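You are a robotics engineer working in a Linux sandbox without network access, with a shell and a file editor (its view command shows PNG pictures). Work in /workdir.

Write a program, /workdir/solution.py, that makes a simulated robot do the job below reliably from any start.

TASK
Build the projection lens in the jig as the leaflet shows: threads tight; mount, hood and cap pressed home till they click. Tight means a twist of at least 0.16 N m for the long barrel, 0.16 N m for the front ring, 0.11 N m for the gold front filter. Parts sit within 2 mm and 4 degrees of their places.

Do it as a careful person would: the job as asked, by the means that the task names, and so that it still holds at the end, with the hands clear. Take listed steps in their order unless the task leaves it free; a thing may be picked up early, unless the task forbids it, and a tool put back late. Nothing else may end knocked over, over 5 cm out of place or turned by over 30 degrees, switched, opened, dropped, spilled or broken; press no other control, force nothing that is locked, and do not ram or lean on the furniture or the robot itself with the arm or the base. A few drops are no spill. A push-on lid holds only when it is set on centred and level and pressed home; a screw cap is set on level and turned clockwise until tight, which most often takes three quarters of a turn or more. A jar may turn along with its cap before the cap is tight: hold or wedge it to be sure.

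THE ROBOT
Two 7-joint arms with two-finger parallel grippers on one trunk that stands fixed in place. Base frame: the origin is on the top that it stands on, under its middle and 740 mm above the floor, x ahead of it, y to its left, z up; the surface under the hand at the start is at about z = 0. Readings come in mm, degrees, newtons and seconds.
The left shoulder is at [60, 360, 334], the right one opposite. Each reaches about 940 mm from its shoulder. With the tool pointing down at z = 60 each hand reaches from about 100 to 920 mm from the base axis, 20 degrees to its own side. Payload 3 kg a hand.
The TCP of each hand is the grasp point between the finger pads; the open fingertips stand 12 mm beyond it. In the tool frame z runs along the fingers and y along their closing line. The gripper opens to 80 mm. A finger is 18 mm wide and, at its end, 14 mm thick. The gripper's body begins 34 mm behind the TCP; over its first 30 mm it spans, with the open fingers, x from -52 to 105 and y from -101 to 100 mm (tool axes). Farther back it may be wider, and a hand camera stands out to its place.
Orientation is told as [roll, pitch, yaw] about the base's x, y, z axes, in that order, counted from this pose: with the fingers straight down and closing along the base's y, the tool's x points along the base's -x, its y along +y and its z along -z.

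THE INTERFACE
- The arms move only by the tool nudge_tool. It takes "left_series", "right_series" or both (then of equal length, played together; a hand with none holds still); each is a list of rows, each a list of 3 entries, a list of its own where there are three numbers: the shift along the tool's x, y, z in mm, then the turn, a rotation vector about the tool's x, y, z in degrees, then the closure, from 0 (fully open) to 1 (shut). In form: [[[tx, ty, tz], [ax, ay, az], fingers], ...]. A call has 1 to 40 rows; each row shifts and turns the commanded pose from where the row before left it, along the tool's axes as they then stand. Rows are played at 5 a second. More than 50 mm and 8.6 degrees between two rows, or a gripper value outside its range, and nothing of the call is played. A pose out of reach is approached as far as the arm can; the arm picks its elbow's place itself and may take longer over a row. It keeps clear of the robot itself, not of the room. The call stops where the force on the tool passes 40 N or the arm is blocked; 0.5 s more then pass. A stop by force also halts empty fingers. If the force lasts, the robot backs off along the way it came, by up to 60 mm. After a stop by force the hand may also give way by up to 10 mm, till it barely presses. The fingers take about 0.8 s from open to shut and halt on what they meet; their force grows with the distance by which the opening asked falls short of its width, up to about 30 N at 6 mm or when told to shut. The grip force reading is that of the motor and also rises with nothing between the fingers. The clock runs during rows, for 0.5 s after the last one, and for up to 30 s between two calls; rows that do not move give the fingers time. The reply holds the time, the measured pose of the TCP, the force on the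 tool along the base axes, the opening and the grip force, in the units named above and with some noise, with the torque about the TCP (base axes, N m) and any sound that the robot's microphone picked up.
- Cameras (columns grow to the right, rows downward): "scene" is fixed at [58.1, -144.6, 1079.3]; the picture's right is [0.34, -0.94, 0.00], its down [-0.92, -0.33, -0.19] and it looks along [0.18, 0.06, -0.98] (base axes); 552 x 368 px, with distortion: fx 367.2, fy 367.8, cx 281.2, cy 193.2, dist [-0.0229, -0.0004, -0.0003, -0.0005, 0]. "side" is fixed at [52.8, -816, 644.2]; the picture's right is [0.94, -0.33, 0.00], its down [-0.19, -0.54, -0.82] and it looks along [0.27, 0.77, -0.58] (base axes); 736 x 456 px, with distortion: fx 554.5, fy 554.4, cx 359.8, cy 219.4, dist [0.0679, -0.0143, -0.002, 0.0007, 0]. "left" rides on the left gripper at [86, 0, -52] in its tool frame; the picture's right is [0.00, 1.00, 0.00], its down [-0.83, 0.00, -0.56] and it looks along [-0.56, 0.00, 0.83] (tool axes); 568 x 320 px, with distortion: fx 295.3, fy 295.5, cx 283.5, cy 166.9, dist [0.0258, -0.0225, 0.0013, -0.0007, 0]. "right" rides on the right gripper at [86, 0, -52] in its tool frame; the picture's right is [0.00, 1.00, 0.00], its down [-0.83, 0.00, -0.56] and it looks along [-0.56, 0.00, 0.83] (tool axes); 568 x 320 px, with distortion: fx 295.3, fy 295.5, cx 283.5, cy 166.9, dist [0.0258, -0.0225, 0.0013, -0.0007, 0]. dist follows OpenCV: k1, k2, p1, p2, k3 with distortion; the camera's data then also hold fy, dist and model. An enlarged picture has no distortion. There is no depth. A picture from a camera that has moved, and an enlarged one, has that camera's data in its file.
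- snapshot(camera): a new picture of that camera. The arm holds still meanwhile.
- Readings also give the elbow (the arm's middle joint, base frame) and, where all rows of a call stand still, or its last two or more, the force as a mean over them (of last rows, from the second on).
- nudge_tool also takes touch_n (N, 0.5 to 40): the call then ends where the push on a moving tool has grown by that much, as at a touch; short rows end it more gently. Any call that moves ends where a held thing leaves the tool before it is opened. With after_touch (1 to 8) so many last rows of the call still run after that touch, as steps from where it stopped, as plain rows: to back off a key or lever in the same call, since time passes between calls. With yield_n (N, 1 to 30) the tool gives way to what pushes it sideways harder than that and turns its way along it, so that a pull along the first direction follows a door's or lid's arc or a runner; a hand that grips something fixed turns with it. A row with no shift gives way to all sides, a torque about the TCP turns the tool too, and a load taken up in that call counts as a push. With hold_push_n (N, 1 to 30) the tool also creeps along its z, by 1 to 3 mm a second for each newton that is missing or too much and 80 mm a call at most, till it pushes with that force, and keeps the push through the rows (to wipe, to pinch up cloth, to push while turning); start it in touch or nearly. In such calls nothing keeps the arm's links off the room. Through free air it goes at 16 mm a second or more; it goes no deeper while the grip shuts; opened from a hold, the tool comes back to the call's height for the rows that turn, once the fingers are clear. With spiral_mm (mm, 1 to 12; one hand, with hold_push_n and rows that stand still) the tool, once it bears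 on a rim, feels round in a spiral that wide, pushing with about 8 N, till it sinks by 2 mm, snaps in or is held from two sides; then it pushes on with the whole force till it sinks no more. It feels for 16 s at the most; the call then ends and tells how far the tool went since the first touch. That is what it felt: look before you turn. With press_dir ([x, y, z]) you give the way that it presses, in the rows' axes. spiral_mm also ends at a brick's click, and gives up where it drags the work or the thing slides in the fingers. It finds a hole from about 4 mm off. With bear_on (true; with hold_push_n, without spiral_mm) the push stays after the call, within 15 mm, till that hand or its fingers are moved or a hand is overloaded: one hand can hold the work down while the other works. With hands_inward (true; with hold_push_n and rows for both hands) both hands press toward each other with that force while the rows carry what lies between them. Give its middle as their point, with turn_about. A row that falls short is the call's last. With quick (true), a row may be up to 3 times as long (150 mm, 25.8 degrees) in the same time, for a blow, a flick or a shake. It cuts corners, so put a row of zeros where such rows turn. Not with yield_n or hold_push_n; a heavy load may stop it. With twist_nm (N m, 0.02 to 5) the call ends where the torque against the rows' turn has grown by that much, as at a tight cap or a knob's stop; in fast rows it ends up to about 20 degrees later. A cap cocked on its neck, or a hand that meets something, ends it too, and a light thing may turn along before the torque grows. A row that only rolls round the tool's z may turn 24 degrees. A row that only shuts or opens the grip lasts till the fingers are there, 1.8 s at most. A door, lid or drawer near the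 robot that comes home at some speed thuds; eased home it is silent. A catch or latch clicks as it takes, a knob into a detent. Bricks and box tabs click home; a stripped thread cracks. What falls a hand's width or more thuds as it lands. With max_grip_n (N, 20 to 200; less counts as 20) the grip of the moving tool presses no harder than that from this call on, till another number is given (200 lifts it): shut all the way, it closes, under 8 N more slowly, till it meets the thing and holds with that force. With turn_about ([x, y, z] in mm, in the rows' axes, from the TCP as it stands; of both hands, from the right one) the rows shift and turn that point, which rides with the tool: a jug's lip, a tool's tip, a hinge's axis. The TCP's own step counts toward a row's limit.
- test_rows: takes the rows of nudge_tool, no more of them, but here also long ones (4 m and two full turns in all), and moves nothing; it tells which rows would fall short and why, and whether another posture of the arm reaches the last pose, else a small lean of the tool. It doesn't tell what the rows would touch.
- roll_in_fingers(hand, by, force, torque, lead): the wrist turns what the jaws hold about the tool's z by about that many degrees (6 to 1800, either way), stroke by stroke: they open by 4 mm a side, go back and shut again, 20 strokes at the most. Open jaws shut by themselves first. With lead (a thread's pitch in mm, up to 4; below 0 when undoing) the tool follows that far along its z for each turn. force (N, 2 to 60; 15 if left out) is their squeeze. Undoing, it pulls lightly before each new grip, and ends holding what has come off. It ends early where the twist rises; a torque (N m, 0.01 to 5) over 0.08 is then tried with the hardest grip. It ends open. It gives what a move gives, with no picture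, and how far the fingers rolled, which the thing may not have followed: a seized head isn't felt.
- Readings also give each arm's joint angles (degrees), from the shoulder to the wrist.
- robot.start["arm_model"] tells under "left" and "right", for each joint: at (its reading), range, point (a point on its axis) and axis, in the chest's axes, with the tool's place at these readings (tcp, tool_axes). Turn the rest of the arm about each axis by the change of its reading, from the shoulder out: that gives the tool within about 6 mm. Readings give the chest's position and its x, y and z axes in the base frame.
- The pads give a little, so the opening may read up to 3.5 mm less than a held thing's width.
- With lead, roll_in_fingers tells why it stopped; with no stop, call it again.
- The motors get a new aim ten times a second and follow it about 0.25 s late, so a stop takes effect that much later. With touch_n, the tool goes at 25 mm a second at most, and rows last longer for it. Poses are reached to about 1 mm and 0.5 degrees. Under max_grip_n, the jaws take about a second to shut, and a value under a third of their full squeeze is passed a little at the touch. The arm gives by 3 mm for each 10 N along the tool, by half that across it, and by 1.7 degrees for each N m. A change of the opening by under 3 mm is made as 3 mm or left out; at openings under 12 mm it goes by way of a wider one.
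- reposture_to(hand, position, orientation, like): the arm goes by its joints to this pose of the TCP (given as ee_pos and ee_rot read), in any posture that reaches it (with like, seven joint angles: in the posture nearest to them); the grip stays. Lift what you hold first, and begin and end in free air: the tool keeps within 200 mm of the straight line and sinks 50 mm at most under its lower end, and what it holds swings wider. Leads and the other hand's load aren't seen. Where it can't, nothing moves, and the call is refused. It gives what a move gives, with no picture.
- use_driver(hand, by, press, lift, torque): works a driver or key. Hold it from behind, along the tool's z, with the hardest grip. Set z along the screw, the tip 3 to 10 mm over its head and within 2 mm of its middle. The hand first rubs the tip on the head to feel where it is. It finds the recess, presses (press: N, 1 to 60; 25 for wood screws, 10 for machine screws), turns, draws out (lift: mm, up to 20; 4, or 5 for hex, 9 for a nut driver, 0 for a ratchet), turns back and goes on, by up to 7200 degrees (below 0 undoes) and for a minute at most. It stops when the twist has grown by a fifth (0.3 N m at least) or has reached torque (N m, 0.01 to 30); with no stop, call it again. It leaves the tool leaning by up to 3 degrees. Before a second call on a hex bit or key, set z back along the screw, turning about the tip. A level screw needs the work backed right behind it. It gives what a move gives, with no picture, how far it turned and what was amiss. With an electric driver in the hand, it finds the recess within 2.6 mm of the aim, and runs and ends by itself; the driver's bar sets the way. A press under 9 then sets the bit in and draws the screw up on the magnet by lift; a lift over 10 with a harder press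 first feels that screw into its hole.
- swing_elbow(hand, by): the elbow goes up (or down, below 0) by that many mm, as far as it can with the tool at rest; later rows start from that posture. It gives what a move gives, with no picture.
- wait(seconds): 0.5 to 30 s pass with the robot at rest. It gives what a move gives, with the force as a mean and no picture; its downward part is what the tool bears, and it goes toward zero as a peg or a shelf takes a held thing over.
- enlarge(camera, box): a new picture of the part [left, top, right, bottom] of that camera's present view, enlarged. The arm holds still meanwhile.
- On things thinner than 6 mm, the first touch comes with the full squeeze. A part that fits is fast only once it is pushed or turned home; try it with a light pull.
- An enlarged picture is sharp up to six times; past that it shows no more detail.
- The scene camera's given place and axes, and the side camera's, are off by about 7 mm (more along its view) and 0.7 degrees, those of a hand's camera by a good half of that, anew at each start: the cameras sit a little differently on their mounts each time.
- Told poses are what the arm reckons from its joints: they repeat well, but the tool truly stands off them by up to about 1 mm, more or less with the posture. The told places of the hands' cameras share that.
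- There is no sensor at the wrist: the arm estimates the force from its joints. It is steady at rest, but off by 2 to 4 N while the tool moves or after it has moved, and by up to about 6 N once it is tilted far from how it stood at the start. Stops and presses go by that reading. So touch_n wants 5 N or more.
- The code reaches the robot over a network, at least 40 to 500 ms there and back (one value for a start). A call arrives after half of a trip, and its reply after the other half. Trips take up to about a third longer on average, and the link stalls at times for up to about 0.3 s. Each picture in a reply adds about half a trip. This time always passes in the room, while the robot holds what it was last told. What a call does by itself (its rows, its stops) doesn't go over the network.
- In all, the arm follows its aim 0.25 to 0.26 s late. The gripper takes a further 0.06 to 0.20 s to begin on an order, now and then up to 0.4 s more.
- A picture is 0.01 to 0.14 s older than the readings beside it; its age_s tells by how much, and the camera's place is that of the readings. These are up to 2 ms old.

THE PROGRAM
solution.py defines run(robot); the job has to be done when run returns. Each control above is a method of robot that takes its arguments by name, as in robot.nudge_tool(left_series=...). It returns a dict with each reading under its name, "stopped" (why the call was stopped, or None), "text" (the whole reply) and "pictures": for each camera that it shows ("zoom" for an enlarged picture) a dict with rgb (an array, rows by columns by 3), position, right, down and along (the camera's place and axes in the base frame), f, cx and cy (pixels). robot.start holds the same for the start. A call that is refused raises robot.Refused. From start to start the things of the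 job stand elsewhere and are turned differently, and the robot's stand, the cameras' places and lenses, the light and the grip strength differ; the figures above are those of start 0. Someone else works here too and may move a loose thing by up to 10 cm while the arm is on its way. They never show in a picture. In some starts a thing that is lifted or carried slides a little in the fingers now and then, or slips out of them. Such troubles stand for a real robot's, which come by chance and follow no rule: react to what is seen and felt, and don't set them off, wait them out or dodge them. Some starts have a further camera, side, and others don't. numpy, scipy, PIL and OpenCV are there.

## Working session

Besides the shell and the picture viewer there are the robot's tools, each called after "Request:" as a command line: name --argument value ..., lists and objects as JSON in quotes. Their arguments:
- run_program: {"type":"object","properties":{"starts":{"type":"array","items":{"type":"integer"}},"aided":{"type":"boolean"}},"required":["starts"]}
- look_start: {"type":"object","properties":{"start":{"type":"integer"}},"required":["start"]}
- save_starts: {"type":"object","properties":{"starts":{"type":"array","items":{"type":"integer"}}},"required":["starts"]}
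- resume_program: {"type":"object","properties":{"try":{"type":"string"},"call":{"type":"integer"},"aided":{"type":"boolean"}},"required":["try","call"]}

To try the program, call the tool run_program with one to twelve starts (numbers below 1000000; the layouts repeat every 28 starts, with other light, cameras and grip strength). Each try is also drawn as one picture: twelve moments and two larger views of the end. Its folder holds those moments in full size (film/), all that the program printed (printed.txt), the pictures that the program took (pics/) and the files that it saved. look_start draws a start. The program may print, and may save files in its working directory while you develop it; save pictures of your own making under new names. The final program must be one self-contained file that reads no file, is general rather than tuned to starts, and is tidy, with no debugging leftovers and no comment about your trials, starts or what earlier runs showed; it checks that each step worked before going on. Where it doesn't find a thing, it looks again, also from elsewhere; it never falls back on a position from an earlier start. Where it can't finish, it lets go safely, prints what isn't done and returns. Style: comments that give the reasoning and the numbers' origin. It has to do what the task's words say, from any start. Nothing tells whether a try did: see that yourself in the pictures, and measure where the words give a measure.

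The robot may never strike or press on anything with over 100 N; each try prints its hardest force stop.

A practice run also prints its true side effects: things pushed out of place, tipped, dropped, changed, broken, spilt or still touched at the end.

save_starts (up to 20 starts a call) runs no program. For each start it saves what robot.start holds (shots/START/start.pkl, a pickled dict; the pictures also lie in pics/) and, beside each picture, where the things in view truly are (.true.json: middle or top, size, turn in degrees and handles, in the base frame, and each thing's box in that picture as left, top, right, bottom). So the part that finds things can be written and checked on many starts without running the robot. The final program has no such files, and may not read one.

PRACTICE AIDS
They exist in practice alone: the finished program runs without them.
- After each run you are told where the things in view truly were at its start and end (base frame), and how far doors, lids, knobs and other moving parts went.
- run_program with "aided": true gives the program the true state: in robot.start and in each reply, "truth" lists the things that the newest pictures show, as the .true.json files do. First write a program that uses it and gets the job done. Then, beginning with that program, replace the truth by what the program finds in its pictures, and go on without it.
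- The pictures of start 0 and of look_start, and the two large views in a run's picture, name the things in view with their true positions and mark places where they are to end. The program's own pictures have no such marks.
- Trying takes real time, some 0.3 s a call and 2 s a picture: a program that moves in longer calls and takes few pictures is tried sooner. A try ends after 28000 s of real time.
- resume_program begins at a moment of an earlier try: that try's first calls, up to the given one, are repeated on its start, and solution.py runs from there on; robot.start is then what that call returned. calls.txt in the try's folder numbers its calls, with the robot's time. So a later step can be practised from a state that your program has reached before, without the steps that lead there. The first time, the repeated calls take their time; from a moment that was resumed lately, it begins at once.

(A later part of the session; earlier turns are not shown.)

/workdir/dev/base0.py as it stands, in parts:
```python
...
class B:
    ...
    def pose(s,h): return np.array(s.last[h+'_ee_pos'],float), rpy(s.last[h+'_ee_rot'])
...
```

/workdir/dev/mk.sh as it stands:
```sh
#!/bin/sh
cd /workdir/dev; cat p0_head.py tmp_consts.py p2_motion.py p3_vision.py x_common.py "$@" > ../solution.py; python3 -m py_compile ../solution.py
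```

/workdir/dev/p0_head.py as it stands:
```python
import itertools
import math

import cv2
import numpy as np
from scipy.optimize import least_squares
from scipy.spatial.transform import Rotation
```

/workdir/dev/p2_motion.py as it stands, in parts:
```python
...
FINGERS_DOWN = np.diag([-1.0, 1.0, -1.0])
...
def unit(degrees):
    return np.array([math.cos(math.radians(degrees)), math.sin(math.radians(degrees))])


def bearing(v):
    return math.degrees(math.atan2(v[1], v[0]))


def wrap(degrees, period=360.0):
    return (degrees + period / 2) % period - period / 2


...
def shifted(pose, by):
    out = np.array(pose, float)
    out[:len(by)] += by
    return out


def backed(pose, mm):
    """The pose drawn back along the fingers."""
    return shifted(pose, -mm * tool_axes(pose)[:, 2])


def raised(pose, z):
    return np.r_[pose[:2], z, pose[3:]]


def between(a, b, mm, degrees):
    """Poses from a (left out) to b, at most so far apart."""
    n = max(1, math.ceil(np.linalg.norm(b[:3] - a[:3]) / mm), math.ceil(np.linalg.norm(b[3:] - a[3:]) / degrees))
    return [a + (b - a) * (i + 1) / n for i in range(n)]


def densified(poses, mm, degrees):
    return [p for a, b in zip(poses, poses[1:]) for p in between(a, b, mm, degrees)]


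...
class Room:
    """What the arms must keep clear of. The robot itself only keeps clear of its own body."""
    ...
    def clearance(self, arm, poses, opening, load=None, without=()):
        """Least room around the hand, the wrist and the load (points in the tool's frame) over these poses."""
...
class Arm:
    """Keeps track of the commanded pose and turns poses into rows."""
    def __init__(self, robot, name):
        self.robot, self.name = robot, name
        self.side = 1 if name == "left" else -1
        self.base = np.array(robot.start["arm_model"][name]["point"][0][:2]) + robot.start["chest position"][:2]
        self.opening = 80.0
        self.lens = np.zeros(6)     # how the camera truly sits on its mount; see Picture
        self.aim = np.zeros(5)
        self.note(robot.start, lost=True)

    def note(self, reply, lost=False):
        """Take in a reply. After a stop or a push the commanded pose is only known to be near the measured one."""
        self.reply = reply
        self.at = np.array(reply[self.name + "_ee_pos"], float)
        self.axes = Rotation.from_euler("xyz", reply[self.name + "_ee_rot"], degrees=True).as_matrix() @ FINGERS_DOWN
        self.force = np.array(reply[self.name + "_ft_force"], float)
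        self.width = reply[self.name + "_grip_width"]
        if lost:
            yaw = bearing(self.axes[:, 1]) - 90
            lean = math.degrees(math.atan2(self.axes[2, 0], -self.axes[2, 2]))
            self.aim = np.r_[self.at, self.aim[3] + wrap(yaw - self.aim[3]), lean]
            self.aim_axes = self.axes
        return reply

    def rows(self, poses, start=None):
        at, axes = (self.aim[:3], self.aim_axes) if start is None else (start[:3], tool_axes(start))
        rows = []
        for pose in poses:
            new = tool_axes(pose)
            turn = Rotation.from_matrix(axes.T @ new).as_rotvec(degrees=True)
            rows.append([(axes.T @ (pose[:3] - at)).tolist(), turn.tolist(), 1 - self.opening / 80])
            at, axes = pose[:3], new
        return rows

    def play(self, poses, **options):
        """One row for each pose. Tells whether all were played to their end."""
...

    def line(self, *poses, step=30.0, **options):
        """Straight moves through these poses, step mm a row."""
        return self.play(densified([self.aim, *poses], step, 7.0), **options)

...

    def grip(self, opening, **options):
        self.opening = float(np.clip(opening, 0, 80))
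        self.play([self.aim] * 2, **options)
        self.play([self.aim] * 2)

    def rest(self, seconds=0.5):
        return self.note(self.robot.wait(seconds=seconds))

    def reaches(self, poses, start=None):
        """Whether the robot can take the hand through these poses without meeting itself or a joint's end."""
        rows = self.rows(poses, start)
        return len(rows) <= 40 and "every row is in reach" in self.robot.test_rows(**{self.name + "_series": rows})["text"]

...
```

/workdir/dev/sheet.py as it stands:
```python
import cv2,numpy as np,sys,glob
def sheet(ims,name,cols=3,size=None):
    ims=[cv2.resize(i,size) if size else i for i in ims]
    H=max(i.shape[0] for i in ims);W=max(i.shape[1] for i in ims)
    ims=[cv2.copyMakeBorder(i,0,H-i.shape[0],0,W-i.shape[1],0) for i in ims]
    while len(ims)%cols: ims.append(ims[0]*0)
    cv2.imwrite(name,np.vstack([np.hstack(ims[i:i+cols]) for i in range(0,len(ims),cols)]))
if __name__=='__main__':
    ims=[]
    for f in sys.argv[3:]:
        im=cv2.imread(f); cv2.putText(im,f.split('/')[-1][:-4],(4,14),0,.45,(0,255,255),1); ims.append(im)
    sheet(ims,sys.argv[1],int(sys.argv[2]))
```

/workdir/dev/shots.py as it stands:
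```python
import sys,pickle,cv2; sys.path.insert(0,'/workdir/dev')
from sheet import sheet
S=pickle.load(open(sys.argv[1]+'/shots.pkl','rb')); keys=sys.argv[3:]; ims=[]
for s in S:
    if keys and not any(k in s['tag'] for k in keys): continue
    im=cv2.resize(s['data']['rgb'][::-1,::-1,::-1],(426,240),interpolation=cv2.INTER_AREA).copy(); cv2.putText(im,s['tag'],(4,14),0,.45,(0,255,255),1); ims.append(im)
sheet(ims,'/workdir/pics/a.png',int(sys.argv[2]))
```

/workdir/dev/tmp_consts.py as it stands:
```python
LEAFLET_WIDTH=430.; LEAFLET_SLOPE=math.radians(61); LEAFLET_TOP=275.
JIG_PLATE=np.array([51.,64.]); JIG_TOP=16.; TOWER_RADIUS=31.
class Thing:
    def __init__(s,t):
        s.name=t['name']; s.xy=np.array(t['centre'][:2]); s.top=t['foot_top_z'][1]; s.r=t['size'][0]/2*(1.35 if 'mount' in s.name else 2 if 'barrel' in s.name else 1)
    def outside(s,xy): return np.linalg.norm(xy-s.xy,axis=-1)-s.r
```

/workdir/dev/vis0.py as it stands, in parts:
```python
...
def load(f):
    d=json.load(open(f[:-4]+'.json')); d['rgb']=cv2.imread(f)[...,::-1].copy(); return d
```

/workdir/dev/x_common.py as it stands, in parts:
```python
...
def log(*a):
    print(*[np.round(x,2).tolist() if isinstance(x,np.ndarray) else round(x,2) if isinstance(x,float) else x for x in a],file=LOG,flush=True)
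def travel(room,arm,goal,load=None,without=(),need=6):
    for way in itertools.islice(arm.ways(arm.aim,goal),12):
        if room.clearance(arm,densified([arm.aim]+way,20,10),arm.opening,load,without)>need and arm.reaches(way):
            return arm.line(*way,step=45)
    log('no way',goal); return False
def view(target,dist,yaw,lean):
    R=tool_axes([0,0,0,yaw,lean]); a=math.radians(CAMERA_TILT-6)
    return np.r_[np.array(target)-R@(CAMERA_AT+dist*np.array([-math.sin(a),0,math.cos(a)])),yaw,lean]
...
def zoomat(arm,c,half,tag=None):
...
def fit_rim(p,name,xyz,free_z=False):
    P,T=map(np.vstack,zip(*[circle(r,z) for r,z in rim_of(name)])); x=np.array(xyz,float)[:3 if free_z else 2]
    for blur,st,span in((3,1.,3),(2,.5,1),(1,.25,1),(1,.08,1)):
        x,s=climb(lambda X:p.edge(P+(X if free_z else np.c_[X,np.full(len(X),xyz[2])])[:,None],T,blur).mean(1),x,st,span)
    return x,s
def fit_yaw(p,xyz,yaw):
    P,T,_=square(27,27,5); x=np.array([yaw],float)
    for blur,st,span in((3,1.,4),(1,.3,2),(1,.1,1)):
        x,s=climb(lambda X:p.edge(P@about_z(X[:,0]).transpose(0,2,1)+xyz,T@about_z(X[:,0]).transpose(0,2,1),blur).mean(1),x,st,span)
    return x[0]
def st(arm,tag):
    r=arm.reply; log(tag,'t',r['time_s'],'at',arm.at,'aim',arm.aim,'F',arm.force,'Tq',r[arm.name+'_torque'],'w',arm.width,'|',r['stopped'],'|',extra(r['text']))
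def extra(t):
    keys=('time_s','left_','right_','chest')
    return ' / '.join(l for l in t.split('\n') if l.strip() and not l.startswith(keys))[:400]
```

View /workdir/pics/a.png

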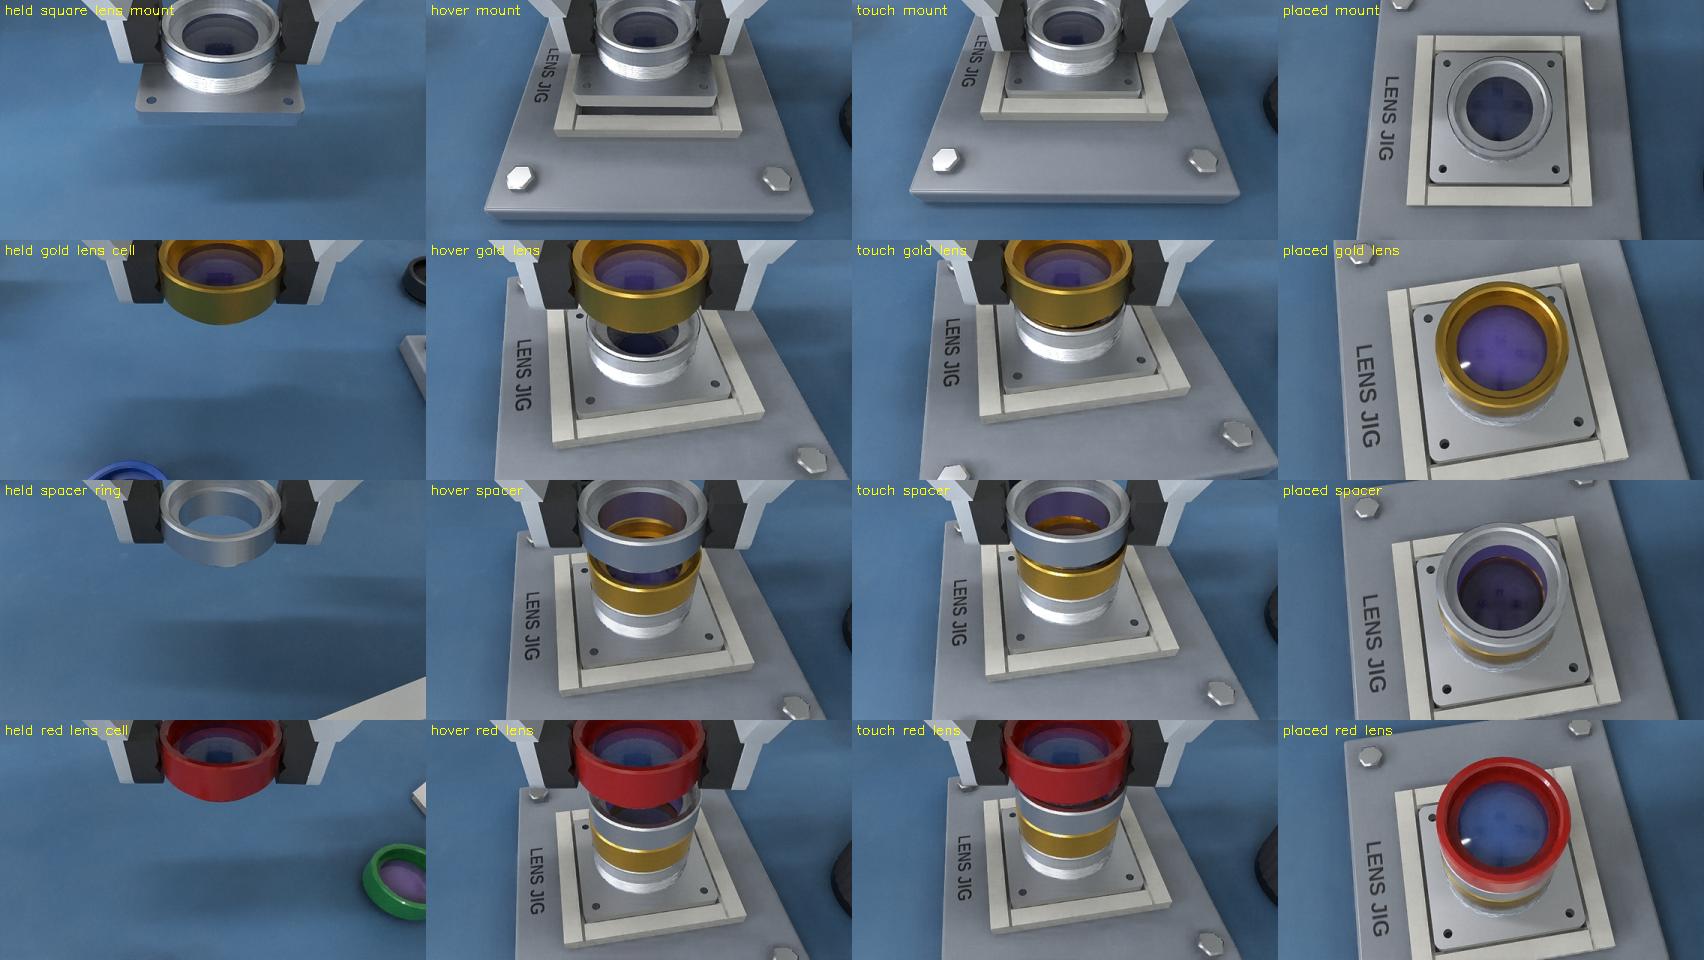

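```bash
cd /workdir && python3 - <<'E'
s=open('dev/p2_motion.py').read()
a=s.index('    def note(self'); b=s.index('    def rows(self')
s=s[:a]+'''    def note(self, reply, lost=False):
        """Take in a reply. After a stop or a push the commanded pose is only known to be near the measured one."""
        self.reply = reply
        self.at = np.array(reply[self.name + "_ee_pos"], float)
        self.axes = Rotation.from_euler("xyz", reply[self.name + "_ee_rot"], degrees=True).as_matrix() @ FINGERS_DOWN
        self.force = np.array(reply[self.name + "_ft_force"], float)
        self.width = reply[self.name + "_grip_width"]
        if lost:
            self.follow(1.0)
            self.readings = 0
        return reply

    def follow(self, share):
        """Move the belief about the commanded pose by that share toward the measured pose."""
        turn = Rotation.from_matrix(self.axes @ self.aim_axes.T).as_rotvec()
        self.aim_axes = axes = Rotation.from_rotvec(share * turn).as_matrix() @ self.aim_axes
        yaw = self.aim[3] + wrap(bearing(axes[:, 1]) - 90 - self.aim[3])
        lean = math.degrees(math.atan2(axes[2, 0], -axes[2, 2]))
        self.aim = np.r_[self.aim[:3] + share * (self.at - self.aim[:3]), yaw, lean]

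'''+s[b:]
a=s.index('    def line(self'); b=s.index('    def grip(self')
s=s[:a]+'''    def line(self, *poses, step=30.0):
        """Straight moves through free air, step mm a row. Rows are relative and a push leaves the commanded pose
        up to 10 mm beyond the measured one, so each such move also serves to find out where the command stands."""
        done = self.play(densified([self.aim, *poses], step, 7.0))
        if done:
            self.readings = 1 if np.linalg.norm(self.at - self.aim[:3]) > 1.5 else self.readings + 1
            self.follow(1 / min(self.readings, 3))
        return done

    def feel(self, pose, touch=6.0):
        """Go slowly toward the pose; tells whether something was touched on the way."""
        return not self.play(between(self.aim, pose, 3.0, 3.0), touch_n=touch)

    def push(self, newtons, rows=6, **options):
        self.play([self.aim] * rows, hold_push_n=newtons, **options)

'''+s[b:]
s=s.replace("        self.aim = np.zeros(5)\n","        self.aim, self.aim_axes = np.zeros(5), FINGERS_DOWN\n")
s=s.replace('''        self.play([self.aim] * 2, **options)
        self.play([self.aim] * 2)
''','''        self.play([self.aim] * 2, **options)
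''')
open('dev/p2_motion.py','w').write(s)
s=open('dev/x_common.py').read()
s=s[:s.index('def st(')]+'''def st(arm,tag):
    r=arm.reply; log(tag,'at',arm.at,'y',bearing(arm.axes[:,1])-90,'aim',arm.aim[:3],'F',arm.force,'Tz',r[arm.name+'_torque'][2],'w',arm.width,'|',extra(r['text']))
def extra(t):
    keys=('time_s','left_','right_','chest','right joints','left joints','stops so')
    return ' / '.join(l for l in t.split('\\n') if l.strip() and not l.startswith(keys)).replace('the force on the tool changed by as much as was asked; the commanded pose now lies on the row\\'s line, as far along as the tool got','TOUCH')[:330]
'''
open('dev/x_common.py','w').write(s)
E
cat > dev/x_b0.py <<'E'
def setup(robot):
    global L,R,a,room,J,T
    import copy
    if 'arm_model' not in robot.start:
        robot.start['arm_model']={h:{'point':[[60,360*s,0]]} for h,s in(('left',1),('right',-1))}
    L,R=Arm(robot,'left'),Arm(robot,'right'); room=Room(); room.wall=775; room.leaflet=np.array([572,-115,0.]); room.jig=np.array([388,-119,0.])
    R.lens=np.array([1.6,-3.12,-8.,-.31,.24,-.3]); J=np.array([388.3,-119.4]); a=R
    T=[dict(name=n,centre=[x,y,0],size=[d,d,h],foot_top_z=[0,h]) for n,x,y,d,h in (('gold lens cell',229,-87,40,16.5),('spacer ring',562,160,40,14.5),('red lens cell',430,59,40,16.5),('aperture stop',375,-4,40,14.5),('green lens cell',523,35,40,16.5),('spacer ring',349,310,40,14.5),('blue lens cell',191,-150,40,16.5),('aperture ring',520,-321,55,16),('orange trim ring',269,-203,55,11),('ribbed focus ring',503,-149,56,44),('square lens mount',314,176,54,20),('long barrel',550,-536,54,54),('front ring',451,-503,55,21),('gold front filter',285,-371,52,14),('lens hood',432,-339,59,28),('white lens cap',328,-467,58,15))]
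    room.things=[Thing(t) for t in T]
def get(name): return [t for t in room.things if name in t.name][0]
def look(th,yaw,z=0):
    for lean in (20,10,0):
        if travel(room,a,view([*th.xy,z+th.top],170,yaw,lean)): break
    p=zoomat(a,[*th.xy,z+th.top/2],45,'look '+th.name); xy,s=fit_rim(p,th.name,[*th.xy,z]); log('fit',th.name,xy,xy-th.xy,s); th.xy=xy; return p
def pick(th,yaw,z,w,lift=True):
    a.opening=min(80,w+14); g=np.r_[th.xy,z,yaw,0]
    assert travel(room,a,raised(g,max(70,z+40))); a.line(raised(g,z+20)); a.line(g,step=8)
    a.grip(0); st(a,'grip'); room.things.remove(th)
    a.line(raised(g,max(75,room.tower+z+20))); zoomat(a,a.at+a.axes@[10,0,5],45,'held '+th.name); st(a,'up')
def best_yaw(th,z,w):
    az=bearing(th.xy-a.base); return max(np.arange(az-90,az+150,15),key=lambda y:min(12,room.clearance(a,np.r_[th.xy,z,y,0],w+14,without=[th]))-abs(y-az-30)/100)
def side_look(tag,dz=-8):
    c=a.at+[0,0,dz]; g=view(c,170,-120,-60); hi=shifted(g,[-50,100,100]); L.line(hi); L.line(g); zoomat(L,c,45,tag); L.line(hi); L.line(np.array([400,350,350,-60,-20.]))
E
cat > dev/x_b.py <<'E'
def run(robot):
    setup(robot)
    log([t for t in robot.start['truth'] if 'barrel' in t['name']])
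    L.line(np.array([500,480,350,0,0.])); R.line(np.array([500,-480,350,0,0.]))
    m=get('mount'); p=look(m,60); myaw=fit_yaw(p,np.r_[m.xy,0],-9)
    pick(m,myaw+90,19.,40)
    g=np.r_[J,29.,90-.1,0]
    assert travel(room,a,raised(g,70)); a.line(raised(g,38)); a.feel(raised(g,26)); st(a,'touch')
    a.push(25,8); st(a,'push'); a.rest(1); st(a,'rest'); a.push(4,8); st(a,'relief')
    a.grip(54); st(a,'open'); a.line(raised(a.aim,80)); st(a,'off'); room.tower=30
    base=25.5
    for name in ('gold lens','spacer','red lens','stop','green','spacer','blue'):
        th=get(name); yaw=best_yaw(th,15,40); look(th,yaw); pick(th,yaw,15.,40)
        g=np.r_[J,base+15,80,0]
        assert travel(room,a,raised(g,g[2]+35)); a.line(raised(g,g[2]+8)); a.feel(raised(g,g[2]-4)); st(a,'touch %.1f'%g[2])
        a.grip(54); a.line(raised(a.aim,a.aim[2]+50)); room.tower=base+th.top
        base+=th.top-4.5
    travel(room,a,view([*J,base],170,80,10)); p=zoomat(a,[*J,base],35,'placed '+name); x,s=fit_rim(p,th.name,[*J,base-12],True); log('placed',x,s)
    b=get('barrel')
    for yaw,lean in ((0,28),(-41,10),(49,10),(49,-20)):
        if travel(room,a,view([*b.xy,25],230,yaw,lean)): zoomat(a,[*b.xy,25],62,'barrel')
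E
dev/mk.sh x_b0.py x_b.py
```

```text
(no output)
```

Request:
run_program --starts '[33]' --aided true

```text
start 33: the program ran to its end; ended at 191 s after 158 calls; force stops 0; side effects: none; picture: runs/013_start33/film.png
truly, at the start (base frame, mm): gold lens cell middle [229.0, -87.0, 8.0], turned -90.0 degrees; spacer ring middle [562.0, 160.0, 7.0], turned 148.0 degrees; red lens cell middle [430.0, 59.0, 8.0], turned 163.0 degrees; aperture stop middle [375.0, -4.0, 7.0], turned 90.0 degrees; green lens cell middle [523.0, 35.0, 8.0], turned 75.0 degrees; spacer ring middle [349.0, 310.0, 7.0], turned -61.0 degrees; blue lens cell middle [191.0, -150.0, 8.0], turned -160.0 degrees; aperture ring middle [520.0, -321.0, 8.0], turned 0.0 degrees; orange trim ring middle [269.0, -203.0, 6.0], turned -150.0 degrees; ribbed focus ring middle [503.0, -149.0, 22.0], turned -88.0 degrees; square lens mount middle [314.0, 176.0, 10.0], turned -9.0 degrees; long barrel middle [550.0, -536.0, 25.0], turned -131.0 degrees; front ring middle [451.0, -503.0, 10.0], turned -92.0 degrees; gold front filter middle [285.0, -371.0, 7.0], turned -166.0 degrees; lens hood middle [432.0, -339.0, 14.0], turned 39.0 degrees; white lens cap middle [328.0, -467.0, 8.0], turned -133.0 degrees
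truly, at the end (base frame, mm): gold lens cell middle [390.0, -120.0, 34.0], turned -97.0 degrees; spacer ring middle [390.0, -119.0, 45.0], turned -102.0 degrees; red lens cell middle [390.0, -119.0, 56.0], turned 164.0 degrees; aperture stop middle [389.0, -119.0, 67.0], turned 107.0 degrees; green lens cell middle [389.0, -119.0, 77.0], turned 159.0 degrees; spacer ring middle [389.0, -119.0, 88.0], turned -78.0 degrees; blue lens cell middle [389.0, -120.0, 99.0], turned -168.0 degrees; aperture ring middle [520.0, -321.0, 8.0], turned 0.0 degrees; orange trim ring middle [269.0, -203.0, 6.0], turned -150.0 degrees; ribbed focus ring middle [503.0, -149.0, 22.0], turned -88.0 degrees; square lens mount middle [390.0, -120.0, 20.0], turned 0.0 degrees; long barrel middle [550.0, -536.0, 25.0], turned -131.0 degrees; front ring middle [451.0, -503.0, 10.0], turned -92.0 degrees; gold front filter middle [285.0, -371.0, 7.0], turned -166.0 degrees; lens hood middle [432.0, -339.0, 14.0], turned 39.0 degrees; white lens cap middle [328.0, -467.0, 8.0], turned -133.0 degrees
```

```bash
cd /workdir && D=$(ls -d runs/* | tail -1); cut -c1-260 $D/log.txt | grep -v '^up\|^grip'; tail -3 $D/calls.txt | cut -c1-200; python3 dev/shots.py $D 3 placed barrel
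```

```text
[{'name': 'long barrel', 'centre': [550.0, -536.0, 25.0], 'size': [54.0, 54.0, 95.0], 'yaw': -131.0, 'tilt': 92, 'foot_top_z': [-4.0, 54.0]}]
fit square lens mount [311.42, 176.25] [-2.58, 0.25] 0.8
touch at [389.4, -119.6, 28.8] y 89.7 aim [389.4, -119.6, 28.8] F [1.3, 0.4, -0.9] Tz -0.03 w 39.4 | heard: snap / stopped in row 4 (right hand): TOUCH
push at [389.5, -119.6, 28.7] y 89.7 aim [389.5, -119.6, 28.7] F [-1.8, -3.2, 26.3] Tz -0.05 w 39.4 | 
rest at [389.5, -119.6, 28.7] y 89.7 aim [389.5, -119.6, 28.7] F [-1.8, -3.0, 26.3] Tz -0.07 w 39.4 | 
relief at [389.5, -119.5, 28.7] y 89.9 aim [389.5, -119.5, 28.7] F [2.9, 0.7, 2.6] Tz -0.07 w 39.4 | 
open at [388.4, -119.7, 28.1] y 89.8 aim [389.5, -119.5, 28.7] F [0.5, 0.9, 1.9] Tz 0.05 w 54.2 | 
off at [388.5, -119.3, 78.9] y 89.8 aim [388.5, -119.3, 78.9] F [-0.7, 2.4, -0.6] Tz -0.01 w 54.4 | 
fit gold lens cell [227.17, -86.17] [-1.83, 0.83] 0.82
touch 40.5 at [389.0, -119.8, 41.8] y 80.0 aim [389.0, -119.8, 41.8] F [2.9, 2.0, 2.3] Tz 0.09 w 39.4 | stopped in row 5 (right hand): TOUCH
no way [595.92, 141.2, 104.48, -28.99, 20.0]
fit spacer ring [559.25, 161.25] [-2.75, 1.25] 0.77
touch 52.5 at [388.6, -119.8, 55.7] y 80.1 aim [388.6, -119.8, 55.7] F [1.0, 1.0, 0.7] Tz 0.09 w 39.2 | stopped in row 4 (right hand): TOUCH
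fit red lens cell [427.83, 59.5] [-2.17, 0.5] 0.81
touch 62.5 at [388.5, -119.5, 64.1] y 80.0 aim [388.5, -119.5, 64.1] F [0.9, 1.5, -0.1] Tz 0.01 w 39.1 | stopped in row 4 (right hand): TOUCH
fit aperture stop [373.34, -3.83] [-1.66, 0.17] 0.75
touch 74.5 at [388.9, -118.9, 75.7] y 80.3 aim [388.9, -118.9, 75.7] F [0.2, 1.3, 1.4] Tz 0.05 w 39.2 | stopped in row 4 (right hand): TOUCH
fit green lens cell [521.0, 35.75] [-2.0, 0.75] 0.76
touch 84.5 at [388.6, -120.1, 86.1] y 79.7 aim [388.6, -120.1, 86.1] F [-0.7, 1.7, 0.3] Tz -0.02 w 38.9 | stopped in row 4 (right hand): TOUCH
no way [344.5, 348.52, 104.48, 96.67, 20.0]
fit spacer ring [346.75, 310.42] [-2.25, 0.42] 0.78
touch 96.5 at [388.8, -118.9, 97.2] y 79.9 aim [388.8, -118.9, 97.2] F [-1.0, 3.0, 0.1] Tz -0.12 w 39.1 | stopped in row 4 (right hand): TOUCH
fit blue lens cell [189.0, -149.08] [-2.0, 0.92] 0.71
touch 106.5 at [388.6, -118.5, 108.0] y 80.0 aim [388.6, -118.5, 108.0] F [0.7, 1.3, 3.2] Tz 0.0 w 39.4 | stopped in row 4 (right hand): TOUCH
placed [387.22, -118.64, 91.73] 0.77
156 188.2 s test_rows
157 190.3 s nudge_tool
158 190.5 s enlarge
```

View /workdir/pics/a.png

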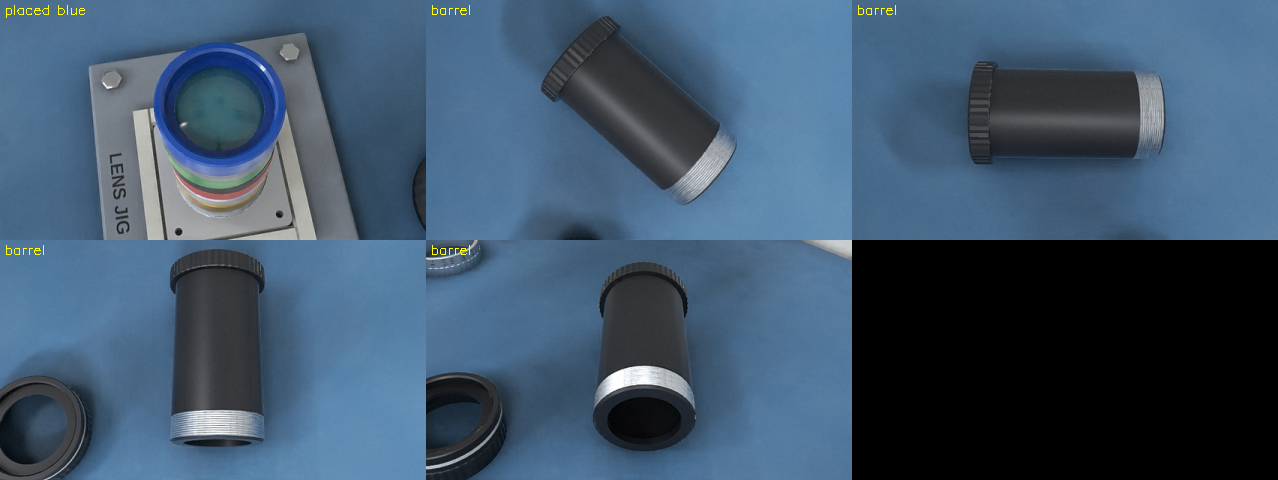

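```bash
cd /workdir && cat > dev/x_c.py <<'E'
def run(robot):
    setup(robot)
    for n in ('mount','gold lens','spacer','red lens','stop','green','spacer','blue'): room.things.remove(get(n))
    room.tower=108; a.opening=a.width; b=get('barrel'); c=b.xy+[-1.5,.5]; d=unit(-131)
    a.opening=70; g=np.r_[c,26,49,0]; travel(room,a,raised(g,100)); a.line(raised(g,60)); a.line(g,step=10); a.grip(0); st(a,'grip'); room.things.remove(b)
    a.line(raised(g,140)); zoomat(a,a.at,80,'held barrel')
    s=np.array([330,80.]); g=np.r_[s,26,229,0]
    assert travel(room,a,np.r_[250,-130,160,140,0]); assert travel(room,a,raised(g,160)); a.line(raised(g,33)); a.feel(raised(g,20)); st(a,'laid'); a.grip(70); a.line(raised(g,110))
    d=unit(49); g=np.r_[s+30*d,24,49,45]; log(room.clearance(a,g,70))
    assert travel(room,a,np.r_[s,130,49,20]); zoomat(a,[*s,25],70,'laid'); a.line(backed(g,60)); a.line(backed(g,15)); a.feel(g); st(a,'at45'); a.grip(0); st(a,'grip45'); zoomat(a,a.at,80,'held45')
    a.line(raised(g,110)); g=np.r_[s,77.5,49,-43]; a.line(raised(g,110)); zoomat(a,a.at,80,'held-43'); a.line(raised(g,86)); a.feel(raised(g,70)); st(a,'stood'); a.grip(70); a.line(backed(a.aim,60))
    b.xy=s; b.top=95; b.r=27; room.things.append(b); look(b,60); pick(b,60,80,47)
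    g=np.r_[J,108+80+6,80,0]; assert travel(room,a,raised(g,g[2]+25)); a.line(g); zoomat(a,[*J,108],45,'hover barrel')
    log('feel',a.feel(raised(g,85))); st(a,'down'); zoomat(a,[*J,50],80,'barrel down')
    a.push(5); st(a,'push')
E
dev/mk.sh x_b0.py x_c.py
```

```text
(no output)
```

Request:
resume_program --try "013_start33" --call 158 --aided true

```text
start 33: the program ran to its end; ended at 258 s after 48 calls; force stops 0; side effects: pl barrel is still touched; picture: runs/014_start33/film.png
truly, at the start (base frame, mm): gold lens cell middle [229.0, -87.0, 8.0], turned -90.0 degrees; spacer ring middle [562.0, 160.0, 7.0], turned 148.0 degrees; red lens cell middle [430.0, 59.0, 8.0], turned 163.0 degrees; aperture stop middle [375.0, -4.0, 7.0], turned 90.0 degrees; green lens cell middle [523.0, 35.0, 8.0], turned 75.0 degrees; spacer ring middle [349.0, 310.0, 7.0], turned -61.0 degrees; blue lens cell middle [191.0, -150.0, 8.0], turned -160.0 degrees; aperture ring middle [520.0, -321.0, 8.0], turned 0.0 degrees; orange trim ring middle [269.0, -203.0, 6.0], turned -150.0 degrees; ribbed focus ring middle [503.0, -149.0, 22.0], turned -88.0 degrees; square lens mount middle [314.0, 176.0, 10.0], turned -9.0 degrees; long barrel middle [550.0, -536.0, 25.0], turned -131.0 degrees; front ring middle [451.0, -503.0, 10.0], turned -92.0 degrees; gold front filter middle [285.0, -371.0, 7.0], turned -166.0 degrees; lens hood middle [432.0, -339.0, 14.0], turned 39.0 degrees; white lens cap middle [328.0, -467.0, 8.0], turned -133.0 degrees
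truly, at the end (base frame, mm): gold lens cell middle [390.0, -120.0, 34.0], turned -97.0 degrees; spacer ring middle [390.0, -119.0, 45.0], turned -102.0 degrees; red lens cell middle [390.0, -119.0, 56.0], turned 164.0 degrees; aperture stop middle [389.0, -119.0, 67.0], turned 107.0 degrees; green lens cell middle [389.0, -119.0, 78.0], turned 159.0 degrees; spacer ring middle [389.0, -119.0, 88.0], turned -78.0 degrees; aperture ring middle [520.0, -321.0, 8.0], turned 0.0 degrees; orange trim ring middle [269.0, -203.0, 6.0], turned -150.0 degrees; ribbed focus ring middle [503.0, -149.0, 22.0], turned -88.0 degrees; square lens mount middle [390.0, -120.0, 20.0], turned 0.0 degrees; long barrel middle [389.0, -120.0, 151.0], turned -101.0 degrees; front ring middle [451.0, -503.0, 10.0], turned -92.0 degrees; gold front filter middle [285.0, -371.0, 7.0], turned -166.0 degrees; lens hood middle [432.0, -339.0, 14.0], turned 39.0 degrees; white lens cap middle [328.0, -467.0, 8.0], turned -133.0 degrees; lens leaflet middle [667.0, -108.0, 133.0], turned -90.0 degrees
```

```bash
cd /workdir && D=$(ls -d runs/* | tail -1); cut -c1-260 $D/log.txt; tail -1 $D/calls.txt | cut -c1-200; python3 dev/shots.py $D 4
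```

```text
grip at [548.4, -535.7, 26.2] y 49.0 aim [548.53, -535.6, 26.17] F [0.0, 2.1, -0.2] Tz -0.1 w 46.6 | 
laid at [330.4, 79.6, 25.9] y -131.2 aim [330.4, 79.6, 25.9] F [0.1, 1.6, 0.4] Tz 0.04 w 46.6 | stopped in row 5 (right hand): TOUCH
61.46
at45 at [350.5, 102.4, 23.8] y 48.86 aim [349.68, 102.64, 24.0] F [1.8, -0.1, 0.7] Tz 0.01 w 70.6 | 
grip45 at [350.0, 102.6, 24.1] y 49.16 aim [349.68, 102.64, 24.0] F [2.7, 3.6, 0.4] Tz -0.08 w 46.2 | 
stood at [330.0, 80.3, 82.9] y 48.94 aim [330.0, 80.3, 82.9] F [-1.3, 2.7, 1.1] Tz -0.17 w 46.2 | stopped in row 3 (right hand): TOUCH
fit long barrel [325.25, 76.75] [-4.75, -3.25] 0.5
grip at [326.0, 77.0, 80.9] y 60.1 aim [325.43, 76.7, 80.13] F [0.0, 2.6, -1.0] Tz 0.02 w 47.0 | 
up at [325.0, 76.0, 208.8] y 60.1 aim [325.17, 76.5, 208.27] F [1.2, 3.1, -1.6] Tz -0.17 w 47.0 | 
feel True
down at [388.8, -119.2, 184.4] y 79.9 aim [388.8, -119.2, 184.4] F [1.0, 2.2, 1.2] Tz 0.02 w 47.0 | stopped in row 5 (right hand): TOUCH
push at [388.9, -119.0, 184.1] y 80.0 aim [388.9, -119.0, 184.1] F [0.0, 2.6, 3.7] Tz -0.06 w 47.0 | 
206 257.4 s nudge_tool
```

View /workdir/pics/a.png

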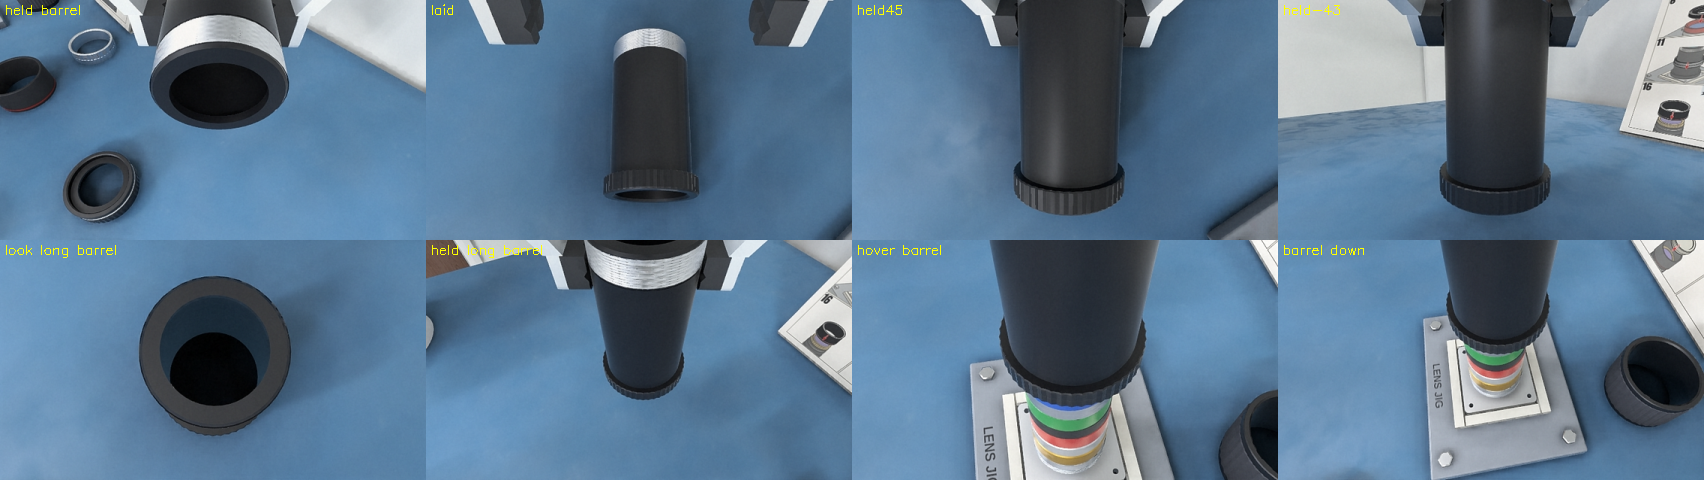

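```bash
cd /workdir && cat > dev/x_d.py <<'E'
def run(robot):
    setup(robot); a.opening=0
    a.push(6,spiral_mm=4); st(a,'spiral'); zoomat(a,[*J,70],60,'spiral')
    for i in range(3):
        t=a.feel(raised(a.aim,85)); st(a,'down')
        if a.at[2]<110: break
        a.push(8,10); st(a,'push')
    zoomat(a,[*J,25],45,'barrel down')
    a.push(5); st(a,'push')
E
dev/mk.sh x_b0.py x_d.py
```

```text
(no output)
```

Request:
resume_program --try "014_start33" --call 206

```text
start 33: the program ran to its end; ended at 280 s after 10 calls; force stops 0; side effects: pl barrel is still touched; picture: runs/015_start33/film.png
truly, at the start (base frame, mm): gold lens cell middle [229.0, -87.0, 8.0], turned -90.0 degrees; spacer ring middle [562.0, 160.0, 7.0], turned 148.0 degrees; red lens cell middle [430.0, 59.0, 8.0], turned 163.0 degrees; aperture stop middle [375.0, -4.0, 7.0], turned 90.0 degrees; green lens cell middle [523.0, 35.0, 8.0], turned 75.0 degrees; spacer ring middle [349.0, 310.0, 7.0], turned -61.0 degrees; blue lens cell middle [191.0, -150.0, 8.0], turned -160.0 degrees; aperture ring middle [520.0, -321.0, 8.0], turned 0.0 degrees; orange trim ring middle [269.0, -203.0, 6.0], turned -150.0 degrees; ribbed focus ring middle [503.0, -149.0, 22.0], turned -88.0 degrees; square lens mount middle [314.0, 176.0, 10.0], turned -9.0 degrees; long barrel middle [550.0, -536.0, 25.0], turned -131.0 degrees; front ring middle [451.0, -503.0, 10.0], turned -92.0 degrees; gold front filter middle [285.0, -371.0, 7.0], turned -166.0 degrees; lens hood middle [432.0, -339.0, 14.0], turned 39.0 degrees; white lens cap middle [328.0, -467.0, 8.0], turned -133.0 degrees
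truly, at the end (base frame, mm): gold lens cell middle [390.0, -120.0, 34.0], turned -97.0 degrees; spacer ring middle [389.0, -120.0, 45.0], turned -102.0 degrees; red lens cell middle [389.0, -120.0, 56.0], turned 165.0 degrees; aperture stop middle [389.0, -121.0, 67.0], turned 108.0 degrees; green lens cell middle [388.0, -121.0, 77.0], turned 160.0 degrees; spacer ring middle [388.0, -121.0, 88.0], turned -79.0 degrees; blue lens cell middle [389.0, -119.0, 102.0], turned -169.0 degrees; aperture ring middle [520.0, -321.0, 8.0], turned 0.0 degrees; orange trim ring middle [269.0, -203.0, 6.0], turned -150.0 degrees; ribbed focus ring middle [503.0, -149.0, 22.0], turned -88.0 degrees; square lens mount middle [390.0, -120.0, 20.0], turned 0.0 degrees; long barrel middle [388.0, -121.0, 143.0], turned -101.0 degrees; front ring middle [451.0, -503.0, 10.0], turned -92.0 degrees; gold front filter middle [285.0, -371.0, 7.0], turned -166.0 degrees; lens hood middle [432.0, -339.0, 14.0], turned 39.0 degrees; white lens cap middle [328.0, -467.0, 8.0], turned -133.0 degrees
```

```bash
cd /workdir && D=$(ls -d runs/* | tail -1); cut -c1-400 $D/log.txt; tail -1 $D/calls.txt | cut -c1-200; python3 dev/shots.py $D 4
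```

```text
spiral at [387.1, -121.2, 176.7] y 79.99 aim [387.1, -121.2, 176.7] F [0.2, 1.5, 0.5] Tz 0.17 w 47.0 | the right tool went since the first touch: [-1.7, -2.3, -7.2] / stopped in row 6 (right hand): it sank and bears again, or is held from two sides; the commanded pose is now the measured one
down at [387.2, -120.8, 176.5] y 80.0 aim [387.2, -120.8, 176.5] F [-1.0, 1.6, 0.5] Tz -0.02 w 47.0 | stopped in row 2 (right hand): TOUCH
push at [388.0, -120.5, 176.2] y 80.1 aim [388.0, -120.5, 176.2] F [-2.0, 1.9, 5.8] Tz 0.05 w 47.0 | 
down at [387.6, -120.3, 175.8] y 80.09 aim [387.6, -120.3, 175.8] F [1.4, 2.0, 0.7] Tz -0.02 w 47.0 | stopped in row 2 (right hand): TOUCH
push at [388.4, -120.5, 175.4] y 80.01 aim [388.4, -120.5, 175.4] F [-0.6, 3.4, 8.0] Tz -0.04 w 47.0 | 
down at [387.8, -120.5, 175.7] y 79.9 aim [387.8, -120.5, 175.7] F [0.7, 2.4, 1.6] Tz 0.0 w 47.0 | stopped in row 2 (right hand): TOUCH
push at [387.8, -120.4, 175.4] y 79.9 aim [387.8, -120.4, 175.4] F [0.5, 1.6, 6.6] Tz 0.03 w 47.0 | 
push at [387.3, -120.6, 175.4] y 79.9 aim [387.3, -120.6, 175.4] F [1.1, 0.4, 3.7] Tz 0.08 w 47.0 | 
216 280.1 s nudge_tool
```

```bash
cd /workdir && ls runs/015_start33/film | head -20; python3 - <<'E'
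import pickle
for r in ('014','015'):
  S=pickle.load(open(f'runs/{r}_start33/shots.pkl','rb'))
  for s in S:
    for t in s['truth'] or []:
        if 'barrel' in t['name'] or 'blue' in t['name']: print(s['tag'],s['at'],t['name'],t['centre'],t['tilt'],t['foot_top_z'])
E
```

```text
00_190s.png
01_203s.png
02_203s.png
03_220s.png
04_220s.png
05_232s.png
06_232s.png
07_245s.png
08_245s.png
09_266s.png
10_266s.png
11_280s.png
held barrel [ 547.8 -535.5  140.7] blue lens cell [389.0, -120.0, 99.0] 0 [91.0, 108.0]
held barrel [ 547.8 -535.5  140.7] long barrel [548.0, -535.0, 140.0] 92 [110.0, 169.0]
laid [329.6  80.  129.6] blue lens cell [389.0, -120.0, 99.0] 0 [91.0, 108.0]
laid [329.6  80.  129.6] long barrel [333.0, 75.0, 25.0] 93 [-9.0, 59.0]
held45 [350.  102.6  24.1] blue lens cell [389.0, -120.0, 99.0] 0 [91.0, 108.0]
held45 [350.  102.6  24.1] long barrel [329.0, 77.0, 25.0] 92 [-8.0, 58.0]
held-43 [330.5  79.6 110. ] blue lens cell [389.0, -120.0, 99.0] 0 [91.0, 108.0]
held-43 [330.5  79.6 110. ] long barrel [329.0, 77.0, 76.0] 5 [26.0, 126.0]
look long barrel [349.5 113.8 183.3] blue lens cell [389.0, -120.0, 99.0] 0 [91.0, 108.0]
look long barrel [349.5 113.8 183.3] long barrel [327.0, 75.0, 48.0] 0 [0.0, 95.0]
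held long barrel [325.   76.  208.8] blue lens cell [389.0, -120.0, 99.0] 0 [91.0, 108.0]
held long barrel [325.   76.  208.8] long barrel [326.0, 75.0, 176.0] 0 [128.0, 223.0]
hover barrel [ 387.9 -119.1  194.3] blue lens cell [389.0, -120.0, 99.0] 0 [91.0, 108.0]
hover barrel [ 387.9 -119.1  194.3] long barrel [389.0, -120.0, 162.0] 1 [114.0, 210.0]
barrel down [ 388.8 -119.2  184.4] blue lens cell [389.0, -120.0, 99.0] 0 [91.0, 108.0]
barrel down [ 388.8 -119.2  184.4] long barrel [389.0, -120.0, 152.0] 1 [104.0, 200.0]
```

View /workdir/runs/015_start33/film.png

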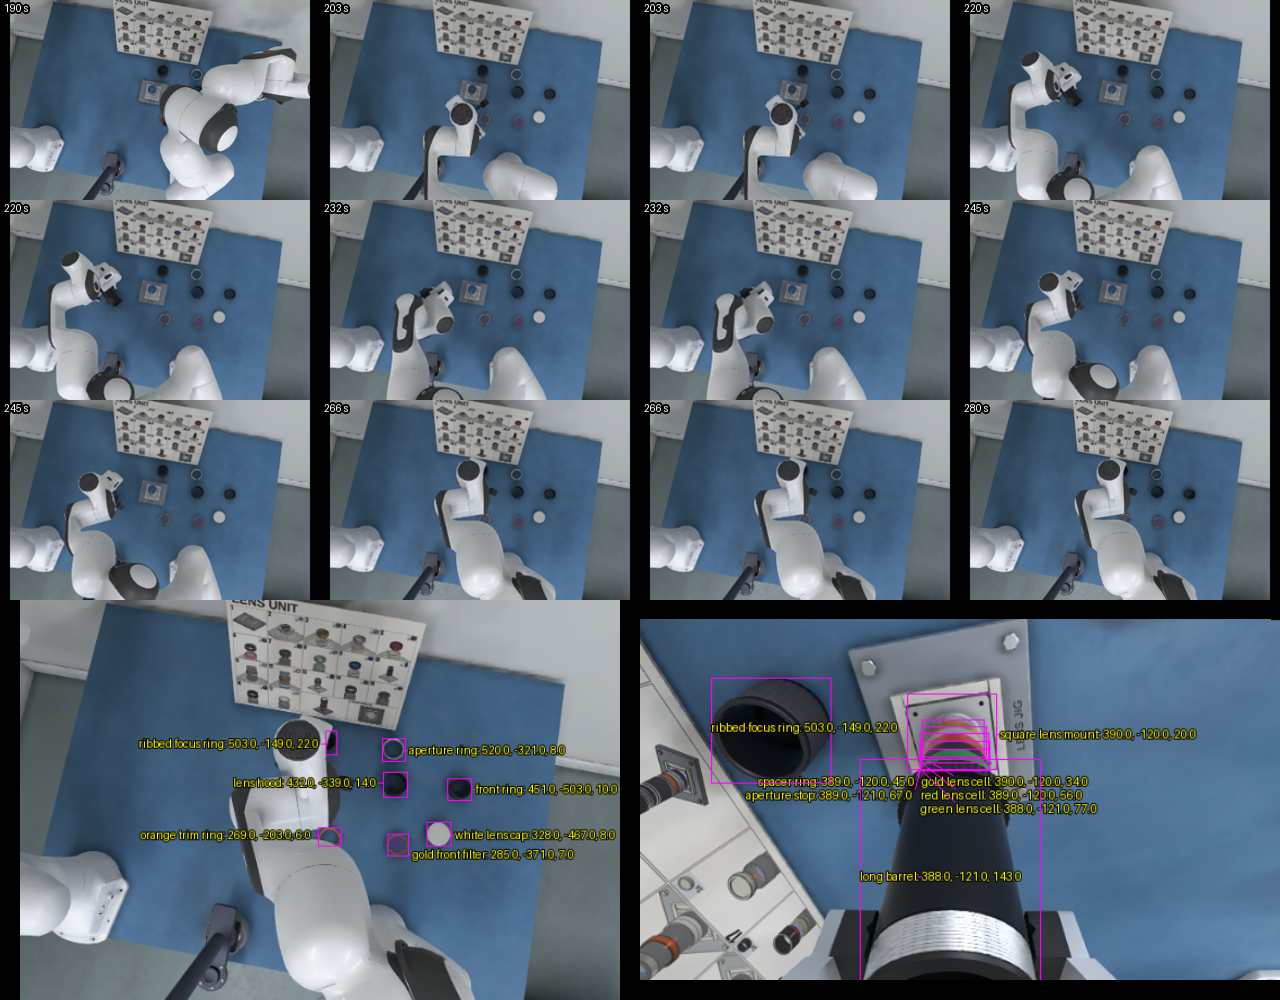

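```bash
cd /workdir && grep -n "" runs/014_start33/calls.txt | sed -n '160,210p' | tr '\n' ';' | cut -c1-1500; cat > dev/x_e.py <<'E'
def run(robot):
    setup(robot); a.opening=0
    log(a.at)
    L.line(np.array([400,350,350,-60,-20.]))
    a.line(raised(a.aim,260))
    c=a.at+[0,0,-75]
    g=view(c,170,-90,-88); log(g, L.reaches([g])); L.line(shifted(g,[0,60,60])); L.line(g); zoomat(L,c,40,'side')
    for lean in (20,40,60):
        a.line(np.r_[a.aim[:3],90,-lean]); c=a.at+a.axes@[0,0,80]; zoomat(L,c,40,'mouth %d'%lean)
E
dev/mk.sh x_b0.py x_e.py
```

```text
160:160 192.7 s nudge_tool;161:161 193.8 s nudge_tool;162:162 195.3 s nudge_tool;163:163 197.2 s nudge_tool;164:164 198.7 s nudge_tool;165:165 198.9 s enlarge;166:166 199.2 s test_rows;167:167 203.3 s nudge_tool;168:168 203.4 s test_rows;169:169 207.3 s nudge_tool;170:170 209.1 s nudge_tool;171:171 210.7 s nudge_tool;172:172 212.2 s nudge_tool;173:173 213.5 s nudge_tool;174:174 213.7 s test_rows;175:175 220.2 s nudge_tool;176:176 220.4 s enlarge;177:177 221.9 s nudge_tool;178:178 223.0 s nudge_tool;179:179 224.7 s nudge_tool;180:180 227.1 s nudge_tool;181:181 227.2 s enlarge;182:182 228.6 s nudge_tool;183:183 232.5 s nudge_tool;184:184 232.7 s enlarge;185:185 233.7 s nudge_tool;186:186 234.9 s nudge_tool;187:187 236.0 s nudge_tool;188:188 237.1 s nudge_tool;189:189 237.3 s test_rows;190:190 237.5 s test_rows;191:191 241.7 s nudge_tool;192:192 241.8 s enlarge;193:193 242.1 s test_rows;194:194 244.0 s nudge_tool;195:195 244.9 s nudge_tool;196:196 246.2 s nudge_tool;197:197 247.9 s nudge_tool;198:198 249.6 s nudge_tool;199:199 249.8 s enlarge;200:200 250.0 s test_rows;201:201 252.3 s nudge_tool;202:202 253.2 s nudge_tool;203:203 253.4 s enlarge;204:204 255.2 s nudge_tool;205:205 255.4 s enlarge;206:206 257.4 s nudge_tool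;
```

```bash
cd /workdir && cat > dev/x_e.py <<'E'
def run(robot):
    setup(robot); a.opening=0
    L.line(np.array([400,350,350,-60,-20.]))
    c=np.array([388,-119,125.])
    g=view(c,260,-70,-42); log(g, L.reaches([g])); L.line(shifted(g,[0,0,100])); L.line(g); zoomat(L,c,45,'side'); zoomat(L,c+[0,0,10],95,'side all')
    a.line(raised(a.aim,230))
    for lean in (45,75):
        a.line(np.r_[a.aim[:2],200 if lean>50 else 230,110,-lean]); c=a.at+a.axes@[0,0,80]; zoomat(L,c,36,'mouth %d'%lean)
E
dev/mk.sh x_b0.py x_e.py
```

```text
(no output)
```

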